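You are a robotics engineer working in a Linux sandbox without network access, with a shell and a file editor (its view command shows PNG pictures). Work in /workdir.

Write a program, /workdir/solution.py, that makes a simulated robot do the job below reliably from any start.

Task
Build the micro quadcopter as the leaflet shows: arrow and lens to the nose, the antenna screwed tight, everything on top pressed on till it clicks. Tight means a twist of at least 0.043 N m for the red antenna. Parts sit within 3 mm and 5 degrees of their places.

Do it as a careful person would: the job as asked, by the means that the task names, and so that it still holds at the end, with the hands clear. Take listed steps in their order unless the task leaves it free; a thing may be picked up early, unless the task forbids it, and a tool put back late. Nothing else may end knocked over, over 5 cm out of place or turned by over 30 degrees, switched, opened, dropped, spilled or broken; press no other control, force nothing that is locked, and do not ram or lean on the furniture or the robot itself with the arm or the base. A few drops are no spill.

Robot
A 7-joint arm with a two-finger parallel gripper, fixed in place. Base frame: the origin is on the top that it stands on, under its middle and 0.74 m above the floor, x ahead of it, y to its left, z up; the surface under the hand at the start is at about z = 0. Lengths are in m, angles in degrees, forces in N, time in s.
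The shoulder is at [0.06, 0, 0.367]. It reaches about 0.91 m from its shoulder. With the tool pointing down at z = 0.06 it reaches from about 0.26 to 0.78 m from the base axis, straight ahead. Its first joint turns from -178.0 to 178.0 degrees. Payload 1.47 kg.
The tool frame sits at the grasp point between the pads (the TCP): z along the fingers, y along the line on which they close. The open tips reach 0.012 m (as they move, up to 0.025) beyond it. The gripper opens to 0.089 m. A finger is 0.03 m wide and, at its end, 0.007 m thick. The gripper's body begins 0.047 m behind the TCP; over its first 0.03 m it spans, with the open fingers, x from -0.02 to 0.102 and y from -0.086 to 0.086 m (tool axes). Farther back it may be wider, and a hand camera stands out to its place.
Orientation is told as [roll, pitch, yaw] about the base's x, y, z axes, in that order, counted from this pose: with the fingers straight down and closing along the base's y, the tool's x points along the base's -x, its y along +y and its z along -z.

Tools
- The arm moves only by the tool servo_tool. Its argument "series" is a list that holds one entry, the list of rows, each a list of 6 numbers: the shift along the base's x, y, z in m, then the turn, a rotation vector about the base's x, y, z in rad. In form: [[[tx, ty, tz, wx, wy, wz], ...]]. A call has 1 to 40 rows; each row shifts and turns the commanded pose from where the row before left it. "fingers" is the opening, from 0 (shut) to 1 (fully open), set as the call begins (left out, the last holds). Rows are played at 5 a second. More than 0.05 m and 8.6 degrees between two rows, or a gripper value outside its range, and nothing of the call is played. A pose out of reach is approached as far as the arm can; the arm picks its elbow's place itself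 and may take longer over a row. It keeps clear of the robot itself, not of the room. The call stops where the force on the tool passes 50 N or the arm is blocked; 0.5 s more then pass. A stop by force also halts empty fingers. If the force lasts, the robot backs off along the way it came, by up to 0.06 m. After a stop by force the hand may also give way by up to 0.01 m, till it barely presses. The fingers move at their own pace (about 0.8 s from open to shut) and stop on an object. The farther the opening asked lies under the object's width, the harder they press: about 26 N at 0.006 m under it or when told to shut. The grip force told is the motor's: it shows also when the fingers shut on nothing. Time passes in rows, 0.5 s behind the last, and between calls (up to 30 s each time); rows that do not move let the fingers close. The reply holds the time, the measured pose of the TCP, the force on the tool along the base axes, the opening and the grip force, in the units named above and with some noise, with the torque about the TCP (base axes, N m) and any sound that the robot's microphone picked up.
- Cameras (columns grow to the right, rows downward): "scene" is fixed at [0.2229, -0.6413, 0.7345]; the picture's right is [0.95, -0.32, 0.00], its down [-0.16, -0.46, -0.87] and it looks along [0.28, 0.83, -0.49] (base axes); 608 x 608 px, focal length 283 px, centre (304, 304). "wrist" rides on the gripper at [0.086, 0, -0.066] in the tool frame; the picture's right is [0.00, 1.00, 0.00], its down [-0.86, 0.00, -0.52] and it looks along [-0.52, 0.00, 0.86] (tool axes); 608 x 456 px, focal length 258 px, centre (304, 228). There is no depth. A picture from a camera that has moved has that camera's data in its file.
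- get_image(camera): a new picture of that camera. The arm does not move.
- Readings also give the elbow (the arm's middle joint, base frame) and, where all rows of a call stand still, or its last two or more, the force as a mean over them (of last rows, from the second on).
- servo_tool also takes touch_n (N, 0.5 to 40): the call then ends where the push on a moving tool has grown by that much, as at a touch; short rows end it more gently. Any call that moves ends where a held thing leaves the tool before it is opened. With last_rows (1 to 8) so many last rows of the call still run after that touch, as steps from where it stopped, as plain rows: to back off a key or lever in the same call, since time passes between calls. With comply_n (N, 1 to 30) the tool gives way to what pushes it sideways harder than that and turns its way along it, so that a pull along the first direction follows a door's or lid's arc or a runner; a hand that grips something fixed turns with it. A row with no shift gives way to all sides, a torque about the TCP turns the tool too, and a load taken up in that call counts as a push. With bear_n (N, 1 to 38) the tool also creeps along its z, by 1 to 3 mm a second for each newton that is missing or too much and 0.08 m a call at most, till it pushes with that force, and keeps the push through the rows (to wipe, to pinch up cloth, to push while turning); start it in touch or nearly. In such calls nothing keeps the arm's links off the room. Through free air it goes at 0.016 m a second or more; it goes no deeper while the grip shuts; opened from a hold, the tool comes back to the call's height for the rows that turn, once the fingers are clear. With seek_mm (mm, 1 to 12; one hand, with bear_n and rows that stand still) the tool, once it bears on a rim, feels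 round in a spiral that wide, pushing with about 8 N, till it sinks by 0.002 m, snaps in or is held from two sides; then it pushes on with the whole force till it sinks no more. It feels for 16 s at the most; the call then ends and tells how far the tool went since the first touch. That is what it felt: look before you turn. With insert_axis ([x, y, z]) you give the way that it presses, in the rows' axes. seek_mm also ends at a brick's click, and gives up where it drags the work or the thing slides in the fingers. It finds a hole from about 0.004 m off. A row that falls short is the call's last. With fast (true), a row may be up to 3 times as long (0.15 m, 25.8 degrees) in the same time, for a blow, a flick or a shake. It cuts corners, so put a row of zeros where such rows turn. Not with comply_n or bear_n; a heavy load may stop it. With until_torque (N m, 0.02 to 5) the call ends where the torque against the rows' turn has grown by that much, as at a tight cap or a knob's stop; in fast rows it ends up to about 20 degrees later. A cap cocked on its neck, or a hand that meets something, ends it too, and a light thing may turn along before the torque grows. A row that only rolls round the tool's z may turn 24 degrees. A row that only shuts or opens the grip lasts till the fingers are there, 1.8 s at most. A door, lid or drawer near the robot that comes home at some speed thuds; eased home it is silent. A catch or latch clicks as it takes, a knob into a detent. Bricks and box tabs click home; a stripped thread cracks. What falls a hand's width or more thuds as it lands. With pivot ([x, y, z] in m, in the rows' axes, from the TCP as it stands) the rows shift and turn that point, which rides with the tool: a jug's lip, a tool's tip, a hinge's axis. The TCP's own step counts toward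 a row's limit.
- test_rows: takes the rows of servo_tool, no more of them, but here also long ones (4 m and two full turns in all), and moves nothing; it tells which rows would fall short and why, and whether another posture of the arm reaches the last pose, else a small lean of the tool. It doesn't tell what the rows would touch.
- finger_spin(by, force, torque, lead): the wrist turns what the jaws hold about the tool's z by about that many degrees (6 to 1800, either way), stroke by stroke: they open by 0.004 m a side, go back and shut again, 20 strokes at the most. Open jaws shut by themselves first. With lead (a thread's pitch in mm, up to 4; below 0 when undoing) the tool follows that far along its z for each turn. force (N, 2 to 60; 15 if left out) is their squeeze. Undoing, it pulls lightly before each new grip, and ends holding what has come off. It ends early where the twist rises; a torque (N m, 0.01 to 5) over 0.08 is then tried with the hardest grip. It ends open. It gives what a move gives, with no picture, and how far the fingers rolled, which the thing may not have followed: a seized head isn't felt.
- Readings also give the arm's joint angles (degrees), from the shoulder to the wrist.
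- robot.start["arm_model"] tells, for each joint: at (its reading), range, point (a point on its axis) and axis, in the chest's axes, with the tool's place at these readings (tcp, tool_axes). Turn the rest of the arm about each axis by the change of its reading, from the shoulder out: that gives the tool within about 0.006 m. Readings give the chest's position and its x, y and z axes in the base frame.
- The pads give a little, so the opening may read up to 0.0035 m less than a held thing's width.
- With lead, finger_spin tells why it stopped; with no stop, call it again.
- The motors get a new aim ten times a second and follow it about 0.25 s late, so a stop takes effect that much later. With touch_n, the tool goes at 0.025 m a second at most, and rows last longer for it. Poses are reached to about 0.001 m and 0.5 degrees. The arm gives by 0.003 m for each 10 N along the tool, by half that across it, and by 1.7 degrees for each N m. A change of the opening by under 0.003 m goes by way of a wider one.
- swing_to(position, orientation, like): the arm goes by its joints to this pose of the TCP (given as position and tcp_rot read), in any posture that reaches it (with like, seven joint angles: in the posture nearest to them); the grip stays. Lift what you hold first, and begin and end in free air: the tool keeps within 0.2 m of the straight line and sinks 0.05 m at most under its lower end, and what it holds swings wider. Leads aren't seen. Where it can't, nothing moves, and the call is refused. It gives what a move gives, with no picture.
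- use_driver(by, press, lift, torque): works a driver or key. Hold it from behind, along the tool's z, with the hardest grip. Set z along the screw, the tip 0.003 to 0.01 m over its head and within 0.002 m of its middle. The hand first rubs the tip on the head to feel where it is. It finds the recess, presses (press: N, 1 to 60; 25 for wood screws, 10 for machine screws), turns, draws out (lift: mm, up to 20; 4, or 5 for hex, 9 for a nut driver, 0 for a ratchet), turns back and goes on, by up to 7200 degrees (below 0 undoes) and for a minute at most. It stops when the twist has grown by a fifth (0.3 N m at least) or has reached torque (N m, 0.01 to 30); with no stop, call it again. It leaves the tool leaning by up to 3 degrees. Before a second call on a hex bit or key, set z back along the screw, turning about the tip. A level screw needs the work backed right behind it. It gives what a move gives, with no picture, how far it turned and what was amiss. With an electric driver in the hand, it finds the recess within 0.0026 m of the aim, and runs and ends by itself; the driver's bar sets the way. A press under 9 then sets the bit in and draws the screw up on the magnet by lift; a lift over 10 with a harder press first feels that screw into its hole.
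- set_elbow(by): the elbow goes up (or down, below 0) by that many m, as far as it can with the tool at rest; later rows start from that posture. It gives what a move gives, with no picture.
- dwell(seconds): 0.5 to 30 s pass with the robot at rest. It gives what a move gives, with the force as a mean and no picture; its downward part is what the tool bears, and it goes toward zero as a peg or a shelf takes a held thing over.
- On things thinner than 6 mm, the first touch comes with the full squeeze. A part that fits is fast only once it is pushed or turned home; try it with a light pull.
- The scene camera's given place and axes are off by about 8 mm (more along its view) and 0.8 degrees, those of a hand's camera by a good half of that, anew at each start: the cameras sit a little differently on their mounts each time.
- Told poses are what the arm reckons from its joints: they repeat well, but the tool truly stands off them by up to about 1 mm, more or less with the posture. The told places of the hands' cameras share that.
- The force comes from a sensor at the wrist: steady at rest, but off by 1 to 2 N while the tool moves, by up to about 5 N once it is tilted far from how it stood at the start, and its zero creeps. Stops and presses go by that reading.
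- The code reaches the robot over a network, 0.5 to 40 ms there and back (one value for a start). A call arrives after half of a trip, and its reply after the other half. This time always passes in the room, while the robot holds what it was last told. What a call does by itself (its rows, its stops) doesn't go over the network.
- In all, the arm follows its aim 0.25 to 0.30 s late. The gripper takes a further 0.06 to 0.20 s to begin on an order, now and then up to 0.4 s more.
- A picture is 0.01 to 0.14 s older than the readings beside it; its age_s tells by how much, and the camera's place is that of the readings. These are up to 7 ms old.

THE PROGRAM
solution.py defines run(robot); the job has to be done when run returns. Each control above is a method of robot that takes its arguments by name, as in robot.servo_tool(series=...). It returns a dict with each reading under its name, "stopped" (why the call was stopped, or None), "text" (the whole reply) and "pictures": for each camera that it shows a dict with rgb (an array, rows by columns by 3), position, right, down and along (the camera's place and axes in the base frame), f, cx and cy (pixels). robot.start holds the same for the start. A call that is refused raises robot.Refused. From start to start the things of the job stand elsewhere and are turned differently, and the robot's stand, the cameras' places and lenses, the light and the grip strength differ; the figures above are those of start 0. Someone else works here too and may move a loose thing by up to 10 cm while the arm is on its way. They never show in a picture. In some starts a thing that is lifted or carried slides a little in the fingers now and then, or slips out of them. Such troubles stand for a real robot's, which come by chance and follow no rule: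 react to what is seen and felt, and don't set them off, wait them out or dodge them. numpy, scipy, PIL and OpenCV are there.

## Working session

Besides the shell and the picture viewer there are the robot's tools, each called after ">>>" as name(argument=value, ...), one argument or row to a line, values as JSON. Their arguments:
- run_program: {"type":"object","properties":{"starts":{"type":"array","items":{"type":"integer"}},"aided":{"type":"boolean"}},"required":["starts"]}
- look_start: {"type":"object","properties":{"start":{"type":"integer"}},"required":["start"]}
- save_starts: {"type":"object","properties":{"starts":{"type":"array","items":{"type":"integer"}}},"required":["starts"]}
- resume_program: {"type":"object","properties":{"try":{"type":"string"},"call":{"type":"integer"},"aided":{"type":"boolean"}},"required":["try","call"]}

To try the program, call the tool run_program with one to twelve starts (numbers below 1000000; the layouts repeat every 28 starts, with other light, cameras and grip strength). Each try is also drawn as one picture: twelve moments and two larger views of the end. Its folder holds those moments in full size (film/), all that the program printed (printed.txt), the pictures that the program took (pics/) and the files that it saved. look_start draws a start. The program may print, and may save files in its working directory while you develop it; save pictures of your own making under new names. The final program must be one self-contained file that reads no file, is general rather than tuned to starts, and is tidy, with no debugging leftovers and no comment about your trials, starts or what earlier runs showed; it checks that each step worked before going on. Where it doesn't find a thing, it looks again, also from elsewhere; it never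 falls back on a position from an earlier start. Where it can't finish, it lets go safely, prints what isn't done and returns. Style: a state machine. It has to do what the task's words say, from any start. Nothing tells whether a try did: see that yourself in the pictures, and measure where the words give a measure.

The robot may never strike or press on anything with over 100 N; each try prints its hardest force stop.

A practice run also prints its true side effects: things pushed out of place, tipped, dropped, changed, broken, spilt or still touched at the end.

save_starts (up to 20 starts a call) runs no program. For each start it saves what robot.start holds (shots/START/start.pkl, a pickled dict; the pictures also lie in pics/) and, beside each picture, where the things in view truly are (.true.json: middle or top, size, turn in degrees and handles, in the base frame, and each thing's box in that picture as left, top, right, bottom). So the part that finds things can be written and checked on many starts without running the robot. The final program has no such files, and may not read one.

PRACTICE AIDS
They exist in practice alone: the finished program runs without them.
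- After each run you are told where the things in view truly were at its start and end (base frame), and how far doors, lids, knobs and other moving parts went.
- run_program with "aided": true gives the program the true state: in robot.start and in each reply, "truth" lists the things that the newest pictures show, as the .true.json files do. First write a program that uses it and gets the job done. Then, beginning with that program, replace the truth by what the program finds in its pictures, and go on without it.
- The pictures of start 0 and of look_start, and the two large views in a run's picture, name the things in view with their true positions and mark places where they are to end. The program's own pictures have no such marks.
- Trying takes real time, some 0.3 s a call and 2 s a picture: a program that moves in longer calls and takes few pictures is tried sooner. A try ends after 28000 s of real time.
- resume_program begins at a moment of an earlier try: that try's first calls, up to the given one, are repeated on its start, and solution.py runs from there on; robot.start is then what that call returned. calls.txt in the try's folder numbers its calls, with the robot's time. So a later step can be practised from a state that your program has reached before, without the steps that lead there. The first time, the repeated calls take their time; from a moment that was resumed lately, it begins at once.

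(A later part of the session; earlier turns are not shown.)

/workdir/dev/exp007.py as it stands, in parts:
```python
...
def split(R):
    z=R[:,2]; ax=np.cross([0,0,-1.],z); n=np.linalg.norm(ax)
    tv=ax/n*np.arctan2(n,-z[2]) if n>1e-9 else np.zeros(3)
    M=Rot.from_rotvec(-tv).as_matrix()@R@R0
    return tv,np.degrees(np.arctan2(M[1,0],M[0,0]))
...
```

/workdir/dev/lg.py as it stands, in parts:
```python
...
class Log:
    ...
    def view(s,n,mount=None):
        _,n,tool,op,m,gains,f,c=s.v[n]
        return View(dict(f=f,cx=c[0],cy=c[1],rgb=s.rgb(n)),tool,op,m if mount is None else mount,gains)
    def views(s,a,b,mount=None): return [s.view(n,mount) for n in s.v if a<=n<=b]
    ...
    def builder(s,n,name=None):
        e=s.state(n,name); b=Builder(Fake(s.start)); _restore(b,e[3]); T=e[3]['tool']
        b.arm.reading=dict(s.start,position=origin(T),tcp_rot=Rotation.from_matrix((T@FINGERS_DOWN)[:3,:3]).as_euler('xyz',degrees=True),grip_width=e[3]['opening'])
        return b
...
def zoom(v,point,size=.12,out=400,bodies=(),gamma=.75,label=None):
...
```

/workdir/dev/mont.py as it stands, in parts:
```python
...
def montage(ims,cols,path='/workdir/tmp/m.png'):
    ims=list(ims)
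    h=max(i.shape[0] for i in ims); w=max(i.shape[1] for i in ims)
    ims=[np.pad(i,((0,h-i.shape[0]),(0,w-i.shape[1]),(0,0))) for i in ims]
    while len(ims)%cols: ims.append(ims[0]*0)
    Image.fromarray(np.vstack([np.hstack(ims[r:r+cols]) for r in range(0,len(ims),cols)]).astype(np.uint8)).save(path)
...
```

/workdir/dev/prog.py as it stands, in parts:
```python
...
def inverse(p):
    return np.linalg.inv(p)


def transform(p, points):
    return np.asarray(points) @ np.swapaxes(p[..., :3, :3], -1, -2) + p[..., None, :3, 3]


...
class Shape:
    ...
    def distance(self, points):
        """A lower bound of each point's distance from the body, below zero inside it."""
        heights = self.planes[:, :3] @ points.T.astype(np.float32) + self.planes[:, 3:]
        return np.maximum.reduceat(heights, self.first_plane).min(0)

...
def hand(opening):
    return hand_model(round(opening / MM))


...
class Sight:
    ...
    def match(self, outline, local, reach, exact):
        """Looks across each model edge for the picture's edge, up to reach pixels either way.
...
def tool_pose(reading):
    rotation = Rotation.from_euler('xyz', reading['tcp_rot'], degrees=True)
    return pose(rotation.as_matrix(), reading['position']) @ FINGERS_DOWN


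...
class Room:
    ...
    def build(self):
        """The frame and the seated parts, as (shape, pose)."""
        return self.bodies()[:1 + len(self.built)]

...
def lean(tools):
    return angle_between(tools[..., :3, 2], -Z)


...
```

```bash
cd /workdir && export OMP_NUM_THREADS=1 OPENBLAS_NUM_THREADS=1 && cat > tmp/p2.py <<'E'
import sys; sys.path.insert(0,'/workdir/dev')
from lg import *
rows=[]
for d in sorted(glob.glob('/workdir/runs/05[056]*')):
    L=Log(d.split('/')[-1]); t=open(d+'/trace.txt').read().split('\n'); st=None
    for l in t:
        if l.startswith('=='): st=l.split()[1]
        m=re.match(r'  #(\d+) t=\S+ servo_tool 1 \{\'fingers\': (0\.\d*[1-9])\} p=\[(.*?)\] rot=\[(.*?)\].* w=(\S+)',l)
        if m and st=='seat':
            b=L.builder(int(m[1])-1,'seat')
            T=tool_pose(dict(position=eval(m[3]),tcp_rot=eval(m[4]))); w=float(m[5])
            names=['frame']+[i.kind.name for i in b.room.built]
            g=[hand(w)[0].distance(transform(inverse(T)@at,s.cloud)).min() for s,at in b.room.build()]
            k=int(np.argmin(g)); rows.append((g[k]*1e3,b.item.kind.name,names[k],d[-12:],m[1],round(lean(T)),'POP' if 'pop' in l else ''))
rows.sort()
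for r in rows[:32]: print(f'{r[0]:.1f}',*r[1:])
print(len(rows))
for n in sorted({r[1] for r in rows}): print(n,np.percentile([r[0] for r in rows if r[1]==n],[0,10,25,50,75]))
E
python tmp/p2.py
```

```text
0.1 flight controller frame 055_start129 61 1 
0.1 flight controller frame 055_start131 63 4 
0.3 flight controller frame 056_start134 63 1 
0.4 flight controller frame 050_start123 61 11 
0.6 flight controller frame 055_start147 124 1 
0.6 orange propeller duct 055_start127 354 10 
0.7 flight controller frame 056_start139 66 0 
0.7 camera frame 056_start132 93 1 
0.7 flight controller frame 056_start141 61 1 
0.8 flight controller frame 055_start133 61 1 
0.9 flight controller frame 056_start143 60 1 
1.1 flight controller frame 050_start117 62 1 
1.1 flight controller frame 056_start136 56 1 
1.1 flight controller frame 055_start125 62 0 
1.1 camera frame 055_start147 158 12 
1.2 flight controller frame 050_start113 61 1 
1.2 flight controller frame 055_start124 60 0 
1.2 green propeller duct 050_start120 407 11 
1.2 flight controller frame 050_start112 61 0 
1.2 flight controller frame 050_start111 71 1 
1.3 green propeller duct 050_start111 395 10 
1.3 orange propeller duct 056_start143 465 10 
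1.3 flight controller frame 056_start140 71 1 
1.3 orange propeller duct 050_start111 367 11 
1.3 flight controller frame 050_start119 62 0 
1.4 flight controller frame 056_start138 62 0 
1.4 orange propeller duct 050_start111 478 1 
1.4 green propeller duct 055_start127 382 1 
1.4 green propeller duct 056_start136 376 11 
1.5 duct antenna 050_start114 262 0 
1.5 flight controller frame 056_start144 83 1 
1.5 green propeller duct 050_start114 375 11 
419
battery [3.72 4.12 4.63 5.14 6.13]
camera [0.71 1.52 1.67 2.28 2.62]
cover [3.82 4.15 5.12 5.84 6.13]
duct [ 1.46  3.74  4.77  6.93 10.  ]
flight controller [0.05 0.51 1.   1.34 1.63]
green propeller [1.2  1.59 1.88 2.26 2.72]
orange propeller [0.64 1.6  1.85 2.17 2.48]
```

```bash
cd /workdir && export OMP_NUM_THREADS=1 OPENBLAS_NUM_THREADS=1 && cat > tmp/p3.py <<'E'
import sys; sys.path.insert(0,'/workdir/dev')
from lg import *
L=Log('056_start132'); b=L.builder(306,'seat')
T=tool_pose(dict(position=[0.4309,0.227,0.0639],tcp_rot=[-0.2,-30.2,119.9]))
for w in (.058,.065,.07,.075):
    print(w,[(n,round(float(hand(w)[0].distance(transform(inverse(T)@at,s.cloud)).min()*1e3),1)) for n,(s,at) in zip(['frame']+[i.kind.name for i in b.room.built],b.room.build())])
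v=L.view(309); vs=[v]+L.views(300,302)
montage([zoom(v,np.array([.395,.228,.05]),size=.12,out=600,bodies=b.room.build()[2:3]) for v in vs],2)
E
python tmp/p3.py; grep -n "HEARD" runs/056_start132/trace.txt | cut -c1-60,150-
```

```text
0.058 [('frame', 7.7), ('flight controller', 22.4), ('camera', 3.3), ('cover', 15.8), ('battery', 21.4), ('antenna', 68.5), ('duct', 22.7), ('duct', 63.0)]
0.065 [('frame', 9.2), ('flight controller', 23.9), ('camera', 1.7), ('cover', 15.8), ('battery', 21.4), ('antenna', 68.5), ('duct', 21.5), ('duct', 63.0)]
0.07 [('frame', 10.4), ('flight controller', 25.1), ('camera', -0.1), ('cover', 15.8), ('battery', 21.4), ('antenna', 68.5), ('duct', 19.8), ('duct', 63.0)]
0.075 [('frame', 11.9), ('flight controller', 26.6), ('camera', 0.8), ('cover', 15.8), ('battery', 21.4), ('antenna', 68.5), ('duct', 19.5), ('duct', 63.0)]
108:  #92 t=138.7 servo_tool 1 {} p=[0.3751, 0.2332, 0.0681]] HEARD snap
142:  #119 t=169.0 servo_tool 1 {} p=[0.3747, 0.2803, 0.06868] HEARD snap
181:  #151 t=210.2 servo_tool 15 {'touch_n': 8} p=[0.3756, 0 -18, 25, -35] STOP stopped in row 11: the force on the tool changed by as much as was asked; the commanded pose now lies on the row's line, as far along as the tool got HEARD snap
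284:  #241 t=444.5 servo_tool 1 {} p=[0.3272, 0.2374, 0.0667 32] HEARD snap
321:  #273 t=494.6 servo_tool 1 {} p=[0.3253, 0.3219, 0.0655 HEARD snap
359:  #306 t=551.7 servo_tool 1 {} p=[0.4312, 0.2271, 0.0641, 31] HEARD snap
361:  #307 t=552.8 servo_tool 1 {'fingers': 0.731} p=[0.43097, 127, 60, 46, 31] HEARD pop
384:  #329 t=585.2 servo_tool 1 {'fingers': 0.0} p=[0.3762, 8, 8, 22, -54] HEARD pop
397:  #343 t=598.8 servo_tool 1 {} p=[0.3761, 0.2803, 0.0742-54] HEARD snap
450:  #393 t=670.5 servo_tool 1 {} p=[0.425, 0.3218, 0.0672]] HEARD snap
484:  #420 t=700.9 servo_tool 1 {} p=[0.3284, 0.238, 0.079] ] HEARD snap
519:  #448 t=738.0 servo_tool 1 {} p=[0.3249, 0.3214, 0.0845 18] HEARD snap
584:  #506 t=809.3 servo_tool 1 {} p=[0.4247, 0.2376, 0.078] HEARD snap
619:  #534 t=840.0 servo_tool 1 {} p=[0.4257, 0.3218, 0.0793 HEARD snap
```

View /workdir/tmp/m.png

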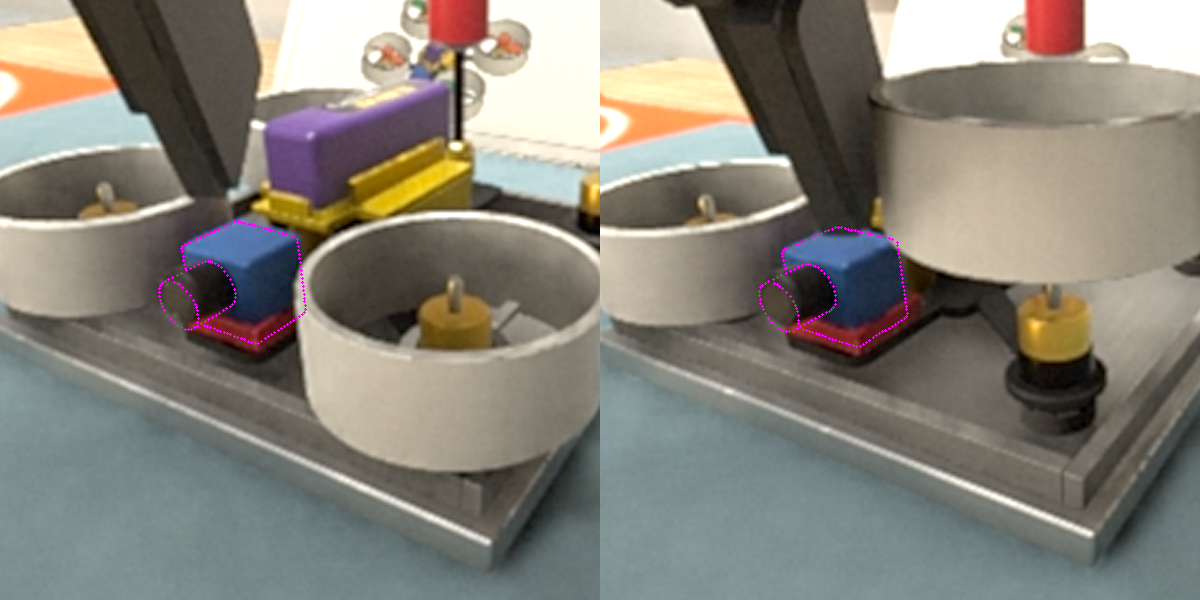

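```bash
cd /workdir && wc -l src/*.py && cat src/h_planner.py
```

```text
   312 src/a_geometry.py
    74 src/b_models.py
   269 src/c_vision.py
   117 src/d_search.py
   156 src/e_arm.py
   161 src/f_parts.py
   344 src/g_room.py
   334 src/h_planner.py
   529 src/i_builder.py
  2296 total


# ----------------------------------------------------------------------------------------- planner

SHOULDER = np.array([.06, 0, .367])
MOST_LEAN, MOST_SLANT, STANDOFF, RELEASE = 67, 42, .04, .007
SOUND_GRIP = 6.5   # the most that a grip may cost in which a part is fitted
DETOURS = [(0, 0, 0, 0), (.025, 0, 0, 0), (.05, 0, 0, 0), (.05, 0, .5, .5), (.08, 0, 0, 0), (.08, 0, .7, .7),
           (.08, 0, 0, .8), (.05, .4, 0, 0), (.12, 0, 0, 0), (.12, 0, 1, 1), (.12, .5, 1, 1), (.12, .5, 0, 1),
           (.2, .5, 1, 1), (.2, .5, 0, 1), (.3, .8, 1, 1)]
SKEWS = [turn(axis, degrees) for axis in (X, Z) for degrees in (20, -20)]


class Setback(Exception):
    """Something went wrong that a fresh try may put right."""


def azimuth(points):
    return np.degrees(np.arctan2(points[..., 1], points[..., 0] - SHOULDER[0]))


def lean(tools):
    return angle_between(tools[..., :3, 2], -Z)


def yaw(tools):
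    twist = tools @ FINGERS_DOWN
    return np.degrees(np.arctan2(twist[..., 1, 0] - twist[..., 0, 1], twist[..., 0, 0] + twist[..., 1, 1]))


def heading(tools):
    """How far the camera's side of the hand is turned from pointing away from the robot."""
    return (yaw(tools) - azimuth(origin(tools))) % 360 - 180


def strain(tools):
    return .6 * (lean(tools) / 40) ** 2 + .4 * (heading(tools) / 110) ** 2


def blend(a, b, shares, uprightness):
    """Attitudes between those of two tool poses, which never turn the wrist through its stop."""
    ends = np.array([a, b])
    yaws = heading(ends) + 180 + azimuth(origin(ends))
    leans = Rotation.from_matrix((ends @ FINGERS_DOWN @ turn(Z, -yaws))[:, :3, :3]).as_rotvec()
    weights = np.c_[1 - shares, shares]
    leaning = Rotation.from_rotvec((1 - uprightness[:, None]) * weights @ leans)
    return pose(leaning.as_matrix()) @ turn(Z, weights @ yaws) @ FINGERS_DOWN


def slant_cost(kind, grips, _width):
    """For each grip, the cost of holding the hand aslant while the part is upright."""
    slant = lean(grips)
    return np.where(slant < (1 if kind.joint is Joint.THREAD else MOST_SLANT), (slant / 30) ** 2, np.inf)


def ways_down(kind, grips, width, most_tilt=180, slack=0):
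    """For each grip, the best way to put the part down: its cost, the tool's direction that is then up, and
    the part's direction that is up once it lies.

    Where the hand keeps a part from lying flat, it is let go on an edge from which it falls the right way.
    A slack of 1 widens the limits by as much as a part may sit differently in the fingers than was planned.
    """
    corners, tips = kind.shape.corners[ConvexHull(kind.shape.corners).vertices], np.arange(0, 75, 5)
    costs, ups, rests = np.full(len(grips), np.inf), np.zeros((len(grips), 3)), np.zeros((len(grips), 3))
    for rest, sense in product([r for r in kind.rests if angle_between(r, Z) <= most_tilt], (1, -1)):
        flat = rest @ grips[:, :3, :3]
        k = np.nonzero(abs(flat[:, 1]) < .45)[0]
        up = flat[k] @ turn(Y, sense * tips)[:, :3, :3]
        own_up = np.einsum('nij,tnj->tni', grips[k, :3, :3], up)
        lowest = (own_up @ corners.T).min(-1)
        rising = np.diff(kind.balance * own_up[..., 2] - lowest, axis=0, append=-np.inf) > 0
        falls_right = np.logical_and.accumulate(rising) | (tips == 0)[:, None]
        room = (up @ hand(width)[0].corners.T).min(-1) + (own_up * origin(grips[k])).sum(-1) - lowest
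        leaning = angle_between(-up, Z)
        cost = angle_between(rest, Z) / 12 + tips[:, None] / 20 + (leaning / 50) ** 2 + 4 * ramp(-room, -.001, .015)
        excess = np.maximum((leaning - MOST_LEAN) / 5, (-room - (0 if kind.joint is Joint.THREAD else .015)) / .005)
        cost = np.where(falls_right & (excess < slack), cost + 2 * (excess > 0), np.inf)
        best = cost.argmin(0), np.arange(len(k))
        better = cost[best] < costs[k]
        costs[k[better]], ups[k[better]], rests[k[better]] = cost[best][better], up[best][better], rest
    return costs, ups, rests


def moving_cost(kind, grips, width):
    """For each grip, the cost of putting the part down elsewhere, if need be just as it hangs."""
    return np.minimum(ways_down(kind, grips, width)[0], 20)


@dataclass
class Grip:
    tool: np.ndarray      # in the part's frame, as the fingers begin to close
    held: np.ndarray      # the same, if they turn the part square
    width: float
    opening: float
    way: np.ndarray       # from the grip to where the open hand waits
    lift: np.ndarray      # from the grip to where the part is free
    direct: bool = False  # whether the part can go to its seat in this grip

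    @property
    def askew(self):
        return apart(self.tool, self.held)[1] > 1


class Planner:
    """Chooses poses and ways for the hand in the room as it is now, apart from the part being handled."""

    def __init__(self, arm, room, handled=None):
        self.arm, self.room, self.handled = arm, room, handled
        self.obstacles = room.obstacles(but=handled)
        self.tree = KDTree(self.obstacles[:, :3])

    def reachable(self, tools, passing=False):
        """Whether the arm takes each pose with ease and with room for its wrist and forearm.

        In passing it may come nearer to its stops, and is left to keep clear of its own stand.
        """
        joints, easy = self.arm.kinematics.solve(tools, Kinematics.PASSING if passing else Kinematics.EASY)
        easy &= abs(joints[:, 6] + heading(tools)) < 150
        _, points, axes = self.arm.kinematics.forward(joints)
        elbow, wrist, flange = points[:, 3], points[:, 5], points[:, 6]
        balls = np.stack([wrist + .03 * axes[:, 5], wrist - .03 * axes[:, 5], flange, flange - .07 * axes[:, 6],
                          .75 * wrist + .25 * elbow, (wrist + elbow) / 2], 1)
        gaps = [self.room.ground(balls), (self.room.backdrop if passing else self.room.furniture)(balls),
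                self.tree.query(balls, distance_upper_bound=.06)[0]]
        return easy & (np.min(gaps, (0, 2)) > .054)

    @staticmethod
    def misses(shape, at, obstacles, margin):
        local = transform(inverse(at), obstacles[:, :3])
        near = ((local > shape.corners.min(0) - .015) & (local < shape.corners.max(0) + .015)).all(1)
        return not near.any() or (shape.distance(local[near]) - obstacles[near, 3]).min() > margin

    def clear(self, tool, opening, margin=0.):
        shape, points = hand(opening)
        return (self.room.clearance(transform(tool, points)).min() > margin + .7 * MM
                and self.misses(shape, tool, self.obstacles, margin))

    def snags(self, cloud, way):
        """Whether a part would catch on another one when drawn out this way."""
        eye, covered = cloud.mean(0) + unit(way), np.zeros(len(cloud), bool)
        for shape, at in self.room.bodies(but=self.handled):
            points = transform(inverse(at), [eye, *cloud])
            if norm(points - shape.middle, axis=1).min() < shape.radius + .02:
                covered |= shape.cast(points[0], points[1:] - points[0])[1] < .997
        return covered.mean() > .04

    def way_up(self, tool, width, part, way_in):
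        """A short straight way by which the closed hand can draw a part out, or None."""
        for way in (way_in, STANDOFF * Z):
            if not self.snags(part.cloud, way) and all(self.clear(shift(s * way) @ tool, width) for s in (.2, .5, 1)):
                return way
        return None

    def way_out(self, tool, opening, part, spare=-np.inf):
        """A short straight way by which the open hand can come to a part or leave it, or None.

        The hand keeps at least the gap spare from the part, and comes no nearer to it than it is at tool.
        """
        closing, cloud = tool[:3, 1], part.cloud
        gap = hand(opening)[0].distance(transform(inverse(tool), cloud)).min() - .3 * MM
        up, own = unit(Z - closing[2] * closing), np.c_[cloud, np.full(len(cloud), np.clip(gap, spare, MM))]
        for way in STANDOFF * np.array([up, -tool[:3, 2], *turn(closing, [35, -35])[:, :3, :3] @ up]):
            poses = shift(np.outer([0, .2, .5, 1], way)) @ tool
            if (all(self.clear(p, opening) and self.misses(hand(opening)[0], p, own, 0) for p in poses)
                    and self.room.furniture(cloud + way).min() > 2 * MM):
                return way
        return None

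    def seat_for(self, step, grip, width, margin=0.):
        """Of the seats that are alike, one that the hand can take the part to, and the way out; or None."""
        if lean(grip) > (4 if step.kind.joint is Joint.THREAD else MOST_SLANT + 5):
            return None
        seats = self.room.frame @ step.seats
        for seat in seats[np.argsort(strain(seats @ grip))[:3]]:
            tools = shift(np.outer([0, .008, .018, .03], Z)) @ seat @ grip
            if all(self.clear(tool, width, margin) for tool in tools):
                spare = -np.inf if margin < 0 else MM / 2
                way = self.way_out(shift(-margin * Z) @ tools[0], width + RELEASE, Item(step.kind, seat), spare)
                if way is not None and self.reachable(tools[:1], passing=margin < 0)[0]:
                    return inverse(self.room.frame) @ seat, way
        return None

    def worked_out(self, item, grip, held, pinch):
        """The whole plan for a grip, or None. The fingers must meet no other part, even if they close too far."""
        tool, own, width = item.pose @ grip, transform(inverse(held), item.kind.shape.cloud), pinch.width
        if not (self.clear(tool, width) and hand(width + 3 * MM)[0].distance(own).min() >= min(pinch.spare, 0)
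                and all(self.misses(hand(share * width)[0], tool, self.obstacles, 0) for share in (.8, .6))):
            return None
        for gap in (.016, .011, .007) if np.allclose(grip, held) else (.026, .018, .011):
            opening = min(width + gap, FULL_OPENING)
            way = self.way_out(tool, opening, item, pinch.spare)
            if way is not None and self.reachable(shift([way, 1.5 * way]) @ tool, passing=True).all():
                lift = way if item in self.room.built else self.way_up(tool, width, item, way)
                return None if lift is None else Grip(grip, held, width, opening, way, lift)
        return None

    def grips(self, item, extra_cost, failed=(), nipping=False, askew=False, most=np.inf):
        """Yields the grips that the hand can take on a part, the cheapest first."""
        options = []
        for pinch, skew in product(item.kind.nips if nipping else item.kind.pinches, SKEWS if askew else [pose()]):
            tips = shift(fingertip(pinch.width) * Z)
            grips = pinch.tools @ tips @ skew @ inverse(tips)
            tools = item.pose @ grips
            k = np.nonzero(lean(tools) < MOST_LEAN)[0]
            k = k[self.room.clearance(transform(tools[k], hand(pinch.width)[0].corners)).min(1) > .7 * MM]
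            costs = pinch.costs[k] + strain(tools[k]) + extra_cost(item.kind, pinch.tools[k], pinch.width)
            for other in failed if len(k) else []:
                away, turned = apart(other, tools[k])
                costs += 1.5 * ramp(turned, 45, 5) * (away < .03)
            options += [(cost, grips[i], pinch.tools[i], pinch) for cost, i in zip(costs, k) if cost < most]
        options.sort(key=lambda option: option[0])
        for first in range(0, len(options), 200):
            batch = [option[1:] for option in options[first:first + 200]]
            reachable = self.reachable(item.pose @ np.array([grip for grip, *_ in batch]))
            yield from filter(None, (self.worked_out(item, *option) for option in compress(batch, reachable)))

    def righting_grips(self, item, failed=()):
        """Yields the grips in which a part can be put down upright, or at least nearer to that."""
        most_tilt = max(angle_between(item.pose[:3, 2], Z) - 45, 0)
        return self.grips(item, lambda *grips: ways_down(*grips, most_tilt)[0], failed)

    def grip_for(self, step, failed):
        """A sound grip that takes the handled part to the step's seat, else one to put it down better; or None."""
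        item = self.handled
        for grip in islice(self.grips(item, slant_cost, failed, most=SOUND_GRIP), 150) if step else ():
            if self.seat_for(step, grip.tool, grip.width):
                return replace(grip, direct=True)
        moving = [self.grips(item, moving_cost, failed, nipping, askew) for askew, nipping in product((0, 1), (0, 1))]
        return next(chain(self.righting_grips(item, failed), *moving), None)

    def free_spots(self):
        """Open places on the board or in front of it, at an easy reach and off its edges, the best first."""
        local = np.vstack([grid(np.arange(-.24, .25, .02), np.arange(-.1, .07, .02), [0]),
                           grid(np.arange(-.3, .31, .02), [-.185], [0])])
        local = local[abs(local[:, :2]).max(1) > .11]
        spots = transform(self.room.jig, local)
        spots[:, 2] = self.room.ground_height(spots)
        space = np.minimum(self.tree.query(spots)[0], self.room.furniture(spots + .07 * Z) - .03)
        reach = norm((spots - SHOULDER)[:, :2], axis=1)
        inset = (BOARD_HALF - abs(local[:, :2])).min(1)
        merit = np.minimum(space, .085) - .15 * np.maximum(abs(reach - .5) - .06, 0) + .02 * ramp(inset, .02, .08)
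        order = np.argsort(-merit)
        return spots[order][space[order] > .04]

    def rests(self, grip, width):
        """Yields tool poses for putting the handled part down in the open, the way out, and how it then lies."""
        kind = self.handled.kind
        (cost,), (up,), (rest,) = ways_down(kind, grip[None], width, slack=1)
        attitude = align(up, Z) if cost < np.inf else FINGERS_DOWN
        part = attitude @ inverse(grip)
        hands = np.vstack([hand(opening)[0].corners for opening in (width, width + 2 * RELEASE)])
        lowest = min(transform(part, kind.shape.corners)[:, 2].min(), transform(attitude, hands)[:, 2].min() - MM)
        centred = shift([*-origin(part @ shift(kind.shape.middle))[:2], -lowest]) @ attitude
        lying = (align(part[:3, :3] @ rest, Z) if cost < np.inf else pose()) @ pose(part[:3, :3])
        lying = lying @ shift(-kind.shape.middle)
        lying = shift(-transform(lying, kind.shape.corners)[:, 2].min() * Z) @ lying
        for spot in self.free_spots()[:40]:
            places = shift(spot) @ turn(Z, np.arange(0, 360, 20))
            places = places[self.reachable(places @ centred)]
            for place in places[np.argsort(strain(places @ centred))]:
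                tool = place @ centred
                way = self.way_out(tool, width + 2 * RELEASE, Item(kind, tool @ inverse(grip)))
                if way is not None:
                    yield tool, way, Item(kind, place @ lying)

    def rest_for(self, grip, width):
        """The tool's pose for putting the handled part down so that it can be righted, and the way out."""
        first = None
        for tool, way, lying in islice(self.rests(grip, width), 0, 120, 3):
            if lying.pose[2, 2] > .9 or len(list(islice(self.righting_grips(lying), 4))) == 4:
                return tool, way
            first = first or (tool, way)
        if first is None:
            raise Setback(f'no room to put the {self.handled.kind.name} down')
        return first

    def viewpoints(self, target, distance, earlier):
        """Yields tool poses that put target in the middle of the picture, unlike the earlier views."""
        mount = self.arm.mount
        outward = np.cross(unit((target - SHOULDER) * (1, 1, 0)), Z)
        attitudes = turn(outward, [0, 20, 35, -20])[:, None] @ turn(Z, np.arange(0, 360, 15)) @ FINGERS_DOWN
        backs = shift(-origin(mount @ shift(np.outer([1, 1.35], distance * Z))))
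        tools = (shift(target) @ attitudes.reshape(-1, 1, 4, 4) @ backs).reshape(-1, 4, 4)
        eyes = origin(tools @ mount)
        costs = strain(tools) + np.resize([0, 1], len(tools)) + 2 * ramp(angle_between(eyes - target, Z), 35, 60)
        costs += .002 * abs(heading(tools) - heading(self.arm.tool))
        unlike = [angle_between(eyes - target, origin(view.camera) - target) for view in earlier]
        costs += 2 * ramp(np.min(unlike, axis=0, initial=55), 55, 10)
        marks = target + .012 * directions(8) * (1, 1, .3)
        for shape, at in self.room.screens(target, but=self.handled) if self.handled else []:
            costs += [3 * (shape.cast(eye, transform(inverse(at), marks) - eye)[1] < 1).mean()
                      for eye in transform(inverse(at), eyes)]
        order = np.argsort(costs)
        for k in order[self.reachable(tools[order])]:
            if self.room.in_sight(eyes[k], target) and self.clear(tools[k], FULL_OPENING, .008):
                yield tools[k]

    def detour(self, start, goal, lift, inward, at_ends, midway):
        """Poses that lead up, across and down, with the gap to keep at each.

        The way rises by lift and bends toward the frame by the share inward. The hand is righted by the share
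        at_ends where the way across begins and ends, and by the share midway in between.
        """
        low = max(start[2, 3], goal[2, 3])
        a, b, middle = (np.r_[origin(p)[:2], max(low, min(low + lift, .36))] for p in (start, goal, self.room.frame))
        a, b = (p + .06 * inward * unit(middle - p) for p in (a, b))
        via = (a + b) / 2 * (1 - inward) + middle * inward
        turning = abs(heading(goal) - heading(start)) + abs(azimuth(b) - azimuth(a)) + lean(goal) + lean(start)
        across = 2 + 2 * int(max((norm(via - a) + norm(b - via)) / .036, turning / 8))
        up, down = (2 + 2 * int(norm(q - origin(p)) / .03) for p, q in ((start, a), (goal, b)))
        stages = np.cumsum([0, up, across // 2, across // 2, down])
        along = partial(np.interp, np.arange(stages[-1] + 1), stages)
        points = np.transpose([along(axis) for axis in zip(origin(start), a, via, b, origin(goal))])
        poses = shift(points) @ blend(start, goal, along([0, 0, .5, 1, 1]), along([0, at_ends, midway, at_ends, 0]))
        return poses, np.where(along([0, 1, 1, 1, 0]) < 1, -MM, .005)

    def route(self, goal, opening, hold=None):
        """A low way from the tool to goal that clears everything, also with a part held at hold; or None."""
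        start = self.arm.tool
        for detour in DETOURS:
            poses, gaps = (column[1:] for column in self.detour(start, goal, *detour))
            if all(self.clear(p, opening, gap) and self.clears_part(p, hold, gap) for p, gap in zip(poses, gaps)):
                way = poses[1::2]
                if (self.reachable(way[1:], passing=True).all()
                        and not self.arm.objection(way[::-(len(way) // 30 + 1)][::-1])):
                    return list(way)
        return None

    def clears_part(self, tool, hold, margin):
        if hold is None:
            return True
        shape, at = self.handled.kind.shape, tool @ hold
        return (self.room.clearance(transform(at, shape.corners)).min() > margin
                and self.misses(shape, at, self.obstacles, margin))
```

```bash
cd /workdir && ./build.sh && cp dev/prog.py solution.py && sed -n 1,420p src/i_builder.py
```

```text
# ----------------------------------------------------------------------------------- state machine

NEAR, WIDE = .175, .33
TWIST, THREAD_MM = .058, .7
ENGAGED = .003
MOST_TRIES = 24
ROCKING = MM * np.array([(0, 0, 1.5), (3, 0, 1.5), (-3, 0, 1.5), (0, 3, 1.5), (0, -3, 1.5)])
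NUDGES = MM * np.array([(0, 0, 0), (0, 0, 0), (1.3, 0, 0), (-1.3, 0, 0), (0, 1, 0), (0, -1, 0)])


class State(Enum):
    FIND_FRAME = auto()
    REFIND_FRAME = auto()
    SURVEY = auto()
    CHOOSE = auto()
    INSPECT = auto()
    GRIP = auto()
    SEAT = auto()
    PRESS = auto()
    SCREW = auto()
    CHECK = auto()
    REFASTEN = auto()
    UNFASTEN = auto()
    SET_DOWN = auto()
    FIND_FALLEN = auto()
    FINISH = auto()


class Slip(Setback):
    """The held part has left the fingers."""


class Builder:
    """Each state is the method of the same name, which returns the state to go to."""

    def __init__(self, robot):
        self.robot, self.arm = robot, Arm(robot)
        self.steps = list(leaflet_steps())   # those that are still to do
        self.room = self.item = self.plan = None
        self.hold = None       # the held part's pose in the tool's frame
        self.views = []        # the latest pictures of the part in hand
        self.failed = []       # the tool poses of grips that didn't work
        self.tries = self.surveys = 0
        self.snaps = 0         # the snaps heard before the fingers last closed on a part
        self.tight = False     # whether the antenna has taken the full twist
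        self.jolted = False    # whether the hand has worked on the build since the frame was last seen in place
        self.clearing = False  # whether the part in hand is only taken out of another one's way
        self.lost_catches = 0  # those that have let go and could not be closed again

    def run(self, state=State.FIND_FRAME):
        while state is not State.FINISH and self.tries <= MOST_TRIES:
            try:
                state = getattr(self, state.name.lower())()
            except (Setback, self.robot.Refused) as trouble:
                print(f'{state.name}: {trouble}')
                state = self.recover(trouble)
        self.finish()

    def recover(self, trouble):
        self.tries += 1
        if self.room is None:
            return State.FIND_FRAME
        if isinstance(trouble, Slip):
            return State.FIND_FALLEN
        return State.CHOOSE if self.hold is None else State.SET_DOWN

    @property
    def step(self):
        return self.steps[0]

    @property
    def clicked(self):
        return self.arm.snaps > self.snaps

    @property
    def open_catches(self):
        due = sum(item.kind.joint is Joint.CATCH for item in self.room.built)
        return due - self.arm.snaps + len(self.arm.pops)

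    def needed(self, kind):
        return sum(step.kind is kind for step in self.steps)

    def due(self, item):
        """Whether a part is to go on now."""
        return not self.clearing and any(step.kind is item.kind for step in self.steps[:1])

    def step_of(self, item, steps):
        """The one of these steps on whose seat a part is."""
        return min((step for step in steps if step.kind is item.kind),
                   key=lambda step: apart(self.room.frame @ step.seat, item.pose)[0])

    def planner(self):
        return Planner(self.arm, self.room, self.item)

    # moves

    def move(self, poses, stride=.04, **options):
        """Follows the poses and returns why that was stopped, if it was. Notices a part that slips out."""
        stopped = self.arm.follow(poses, stride, **options)
        if self.hold is not None and ('left the tool' in str(stopped) or self.arm.opening < self.plan.width - .006):
            self.item.pose, self.hold = self.arm.tool @ self.hold, None
            raise Slip(f'the {self.item.kind.name} slipped out of the fingers')
        return stopped

    def rise(self, height, stride=.01, **options):
        return self.move([shift(height * Z) @ self.arm.tool], stride, **options)

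    def take_route(self, goals, opening=None):
        """Goes to the first of the goals to which there is a clear way; returns whether there was one."""
        planner = Planner(self.arm, self.room, self.item if self.hold is not None else None)
        options = {} if opening is None else {'fingers': opening / FULL_OPENING}
        for goal in goals:
            way = planner.route(goal, max(opening or 0, self.arm.opening), self.hold)
            if way:
                if self.move(way, **options):
                    self.rise(.03, touch_n=10)
                    raise Setback('the arm was stopped on its way')
                return True
        return False

    def travel(self, goals, opening=None):
        if self.arm.contortion > 35:
            self.arm.raise_elbow()
        if self.arm.contortion > 50:
            self.straighten()
        goals = list(islice(goals, 6))
        if not self.take_route(goals, opening):
            self.rise(.03, touch_n=5)
            if not self.take_route(goals, opening):
                raise Setback('no clear way')

    def straighten(self):
        """Lifts the hand high over the frame, where the arm can swing back into its usual posture."""
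        turns = sorted(range(-150, 151, 60), key=lambda turned: abs(turned - heading(self.arm.tool)))
        if not self.take_route(map(self.room.perch, turns)):
            self.rise(max(.3 - self.arm.tool[2, 3], .01), .02, touch_n=5)
        self.arm.swing(self.room.perch())

    def arrive(self, goal, stride, touch):
        """Goes straight to goal, feeling its way; returns how far short of it the tool came to rest."""
        for _ in range(2):
            if self.move([goal], stride, touch_n=touch) or apart(self.arm.tool, goal)[0] < 1.2 * MM:
                break
        return apart(self.arm.tool, goal)[0]

    def close_on_part(self):
        """Takes the planned grip from where the hand waits."""
        item, plan = self.item, self.plan
        tool = item.pose @ plan.tool
        if self.arm.objection([tool]):
            raise Setback(f'the arm does not reach the {item.kind.name}')
        self.snaps = self.arm.snaps
        self.jolted |= self.room.on_build(item.centre)
        arrived = self.arrive(tool, .005, 4) < .003
        if arrived:
            self.arm.set_opening(0)
        if not arrived or abs(self.arm.opening - plan.width) > max(.3 * plan.width * plan.askew, .0035):
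            self.arm.set_opening(plan.opening)
            self.move([shift(plan.way) @ tool], .01)
            raise Setback(f'the fingers missed the {item.kind.name}')
        if plan.askew:
            plan.width = min(plan.width, self.arm.opening)
        off = inverse(self.arm.tool) @ tool
        self.hold = shift(-origin(off)[1] * Y) @ off @ inverse(plan.tool)

    def grip_seated(self):
        self.plan = next(self.planner().grips(self.item, slant_cost), None)
        if self.plan is None:
            raise Setback(f'there is no grip on the seated {self.item.kind.name}')
        self.arm.set_opening(self.plan.opening)
        self.travel([shift(self.plan.way) @ self.item.pose @ self.plan.tool])
        self.close_on_part()

    def height_over(self, seat):
        return (self.arm.tool @ self.hold)[2, 3] - (self.room.frame @ seat)[2, 3]

    def push(self, seat, most):
        """Pushes the held part down in short steps, giving way sideways, until it clicks or the push is at most."""
        unloaded = self.arm.force
        for _ in range(40):
            push = self.arm.force - unloaded
            if self.clicked or push[2] > (most if self.height_over(seat) < .0045 else min(most, 10)):
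                break
            self.arm.urge(MM * np.r_[.1 * push[:2], -.7])
        if push[2] > 3.5:
            self.arm.urge(origin(self.arm.tool) - origin(self.arm.aim))

    def let_go(self, opening, way):
        self.item.pose, self.hold = self.arm.tool @ self.hold, None
        self.arm.set_opening(opening)
        self.move([shift(way) @ self.arm.tool], .01)

    # looking

    def look_at(self, target, distance, earlier=()):
        self.travel(self.planner().viewpoints(target, distance, earlier), FULL_OPENING)
        return self.arm.look()

    def look_around(self, target, distance, count):
        views = []
        for _ in range(count):
            views.append(self.look_at(target, distance, views))
        return views

    def look_over(self):
        """Pictures of the whole work place, taken from other places each time."""
        self.item, views = None, []
        shifts = [(0, -.07, .05), (.07, .05, -.11), (-.06, -.14, 0)]
        along, *across = shifts[self.surveys % len(shifts)]
        self.surveys += 1
        for k, x in enumerate(np.linspace(-.28, .28, 5) + along):
            target = origin(self.room.jig @ shift((x, across[k % 2], -.01)))
            with suppress(Setback):
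                views.append(self.look_at(target, WIDE, views[-1:] if self.surveys > 1 else ()))
        return views

    def discover(self, views):
        for kind in dict.fromkeys(step.kind for step in self.steps):
            self.room.discover(kind, self.needed(kind), views)

    def measure_hold(self, view):
        """Fits the held part in the picture; returns how far it has moved in the fingers, and turned."""
        guesses = [self.hold, inverse(self.plan.held)] if self.plan.askew else [self.hold]
        hold, score = best_fit(fit_in_hand(self.item.kind.shape, view, guess) for guess in guesses)
        if self.item.kind.rim:   # a ring's wall hides its spokes, so the picture doesn't tell its spin
            hold[:3, :3] = (align(self.hold[:3, 2], hold[:3, 2]) @ self.hold)[:3, :3]
        moved, turned = apart(self.hold, hold)
        if score < (MATCH / 2 if moved < 1.5 * MM else MATCH - .12):
            raise Setback(f'the {self.item.kind.name} is not in the fingers as it should be')
        self.hold = hold
        return moved, turned

    def measure_frame(self, view):
        room = self.room
        hiding = room.build()[1:] + [(self.item.kind.shape, view.tool @ self.hold)]
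        frame, score = polish(room.frame_shape, [Sight(view, hiding)], room.frame,
                              (.001, .001, .0002, .0003, .0003, .01), (4, 2.5, 1.5, 1.5))
        if score > MATCH - .15:
            room.move_frame(shift((room.frame[2, 3] - frame[2, 3]) * Z) @ frame)

    # states

    def find_frame(self):
        pictures = self.robot.start['pictures']
        if self.tries:
            side = turn(Z, [45, -45, 0, 90, -90][self.tries % 5])
            self.arm.swing(side @ shift((.5, 0, .42)) @ turn(Z, 180) @ FINGERS_DOWN)
            pictures = {name: self.robot.get_image(camera=name)['pictures'][name] for name in pictures}
        room = Room(find_board([View(p, camera_pose(p), 0, np.eye(4)) for p in pictures.values()]))
        self.arm.set_opening(FULL_OPENING)
        self.arm.swing(room.perch())
        self.arm.balance_white(room.frame)
        top = self.arm.look()
        if room.find_frame(top) < MATCH / 2:
            raise Setback('the frame is not in the picture')
        self.room = room
        try:
            wide = [top] + self.look_over()
            room.find_leaflet(wide)
            near = self.look_around(origin(room.frame) + .01 * Z, NEAR + .01, 3)
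            mount, score = room.fit_frame(near, wide)
            if score < MATCH:
                raise Setback('the pictures of the frame disagree')
        except Setback:
            self.room = None
            raise
        self.arm.mount, self.tries = mount, 0
        room.find_leaflet(wide)
        self.discover(wide + near[:1])
        return State.CHOOSE

    def refind_frame(self):
        self.item, views = None, []
        for _ in range(4):
            views.append(self.look_at(origin(self.room.frame) + .01 * Z, NEAR + .01, views))
            if len(views) > 1 and self.room.follow_frame(views[-2:]):
                self.jolted = False
                self.discover(views)
                return State.CHOOSE
        print('The frame has left its nest.')
        return State.FINISH

    def survey(self):
        self.tries += 2
        self.discover(self.look_over())
        return State.CHOOSE

    def choose(self):
        self.clearing = False
        if self.jolted:
            return State.REFIND_FRAME
        if self.arm.pops and self.open_catches > self.lost_catches:
            return State.REFASTEN
        if not self.steps:
            return State.FINISH
        items = self.room.strays() or [item for item in self.room.loose if item.kind is self.step.kind]
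        self.item = max(items, key=lambda item: item.score - item.trouble, default=None)
        return State.INSPECT if items else State.SURVEY

    def inspect(self):
        room, item = self.room, self.item
        self.views = views = []
        fits = [(item.pose, 0)]
        with suppress(Setback):
            views.append(self.look_at(item.centre, NEAR))
            for _ in range(3):
                views.append(self.look_at(item.centre, NEAR, views))
                fits = room.identify(item.kind, room.sights(views, item.centre, item), item.centre, [item.pose])
                if fits[0][1] < MATCH / 2 or not item.kind.in_doubt(fits):
                    break
        found = fits[0][1] > MATCH
        if found:
            (item.pose, item.score), item.near = fits[0], True
        else:
            room.dismiss(item)
        room.refresh(views, item)
        self.discover(views)
        if not found:
            raise Setback(f'the {item.kind.name} is not where it was seen')
        return State.GRIP if self.clearing or item in (room.strays() or [item]) else State.CHOOSE

    def grip(self):
        room, item = self.room, self.item
        self.clearing |= any(stray is not item for stray in room.strays())
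        self.plan = plan = self.planner().grip_for(self.step if self.due(item) else None, self.failed)
        if plan is None:
            return self.make_room()
        self.failed.append(item.pose @ plan.tool)
        item.trouble += .2
        self.arm.set_opening(plan.opening)
        self.travel([shift(plan.way) @ item.pose @ plan.tool])
        if not room.confirm(item, self.arm.look(), self.views):
            raise Setback(f'the {item.kind.name} has been moved')
        self.close_on_part()
        self.failed.pop()
        if self.clicked:
            self.let_go(plan.opening, plan.way)
            return State.CHECK
        if item.kind.joint is Joint.THREAD and apart(room.frame @ self.step.seat, item.pose)[0] < item.kind.lead:
            return State.SCREW
        self.move([shift(plan.lift) @ item.pose @ plan.tool], .01)
        self.measure_hold(self.arm.look())
        return State.SEAT if plan.direct else State.SET_DOWN

    def make_room(self):
        """Turns to the part that is nearest to one that can't be gripped. If that is seated, it comes off again."""
        room, blocked = self.room, self.item
        blocked.trouble += .2
        self.item = room.hindrance(blocked) if self.due(blocked) or blocked in room.strays() else None
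        if self.item is None:
            raise Setback(f'there is no grip on the {blocked.kind.name}')
        self.tries += 1
        self.clearing = True
        return State.INSPECT if self.item in room.loose else State.UNFASTEN

    def unfasten(self):
        """Takes a seated duct off. It is rocked until its catch lets go, or it would lift the frame as well."""
        room, item, pops = self.room, self.item, len(self.arm.pops)
        item.trouble += .5
        self.grip_seated()
        seated, tool = item.pose, self.arm.tool
        for rocking in ROCKING:
            if len(self.arm.pops) == pops:
                self.move([shift(rocking) @ tool], .001, touch_n=8)
        if len(self.arm.pops) == pops:
            self.move([tool], .001, touch_n=8)
            self.let_go(self.plan.opening, self.plan.way)
            item.pose = seated
            raise Setback(f'the {item.kind.name} does not come off')
        undone = self.step_of(item, leaflet_steps())
        self.steps = [step for step in leaflet_steps() if step in self.steps or step is undone]
        room.built.remove(item)
        room.loose.append(item)
        self.move(shift([ROCKING[0], STANDOFF * Z]) @ tool, .004)
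        return State.SET_DOWN

    def seat(self):
        kind, width = self.step.kind, self.plan.width
        choice = self.planner().seat_for(self.step, inverse(self.hold), width, -1.5 * MM)
        if choice is None:
            raise Setback(f'the {kind.name} cannot go to its seat as it is held')
        seat, way = choice

        def above(height):
            return shift(height * Z) @ self.room.frame @ seat @ inverse(self.hold)

        self.jolted = True
        self.travel([above(kind.lead + .012)])
        for nudge in NUDGES:
            view = self.arm.look()
            moved, turned = self.measure_hold(view)
            if moved > .003 or turned > 6:
                self.tries += 1
                return State.SEAT
            self.measure_frame(view)
            nudge = shift(self.arm.tool[:3, :3] @ nudge * (1, 1, 0))
            self.arrive(nudge @ above(kind.lead + .002), .004, 3)
            self.move([nudge @ above(-MM if kind.joint is Joint.THREAD else ENGAGED)], .001, touch_n=3)
            entered = self.height_over(seat) < kind.lead - 1.5 * MM
            if kind.joint is Joint.THREAD:
                if entered:
                    return State.SCREW
            elif self.fasten(seat) if kind.push else entered:
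                self.let_go(width + RELEASE, way)
                return State.CHECK if kind.push or self.clicked else State.PRESS
            self.rise(kind.lead + .012 - self.height_over(seat), .006)
        raise Setback(f'the {kind.name} does not go onto its seat')

    def fasten(self, seat):
        """Pushes the held part home. One that jams just short of it is let fall straight, and pushed again."""
        kind = self.item.kind
        self.push(seat, kind.push)
        engaged = self.height_over(seat) < ENGAGED
        if kind.joint is Joint.PINS:
            return engaged
        if engaged and not self.clicked:
            self.arm.set_opening(self.plan.width + RELEASE)
            self.arm.set_opening(0)
```

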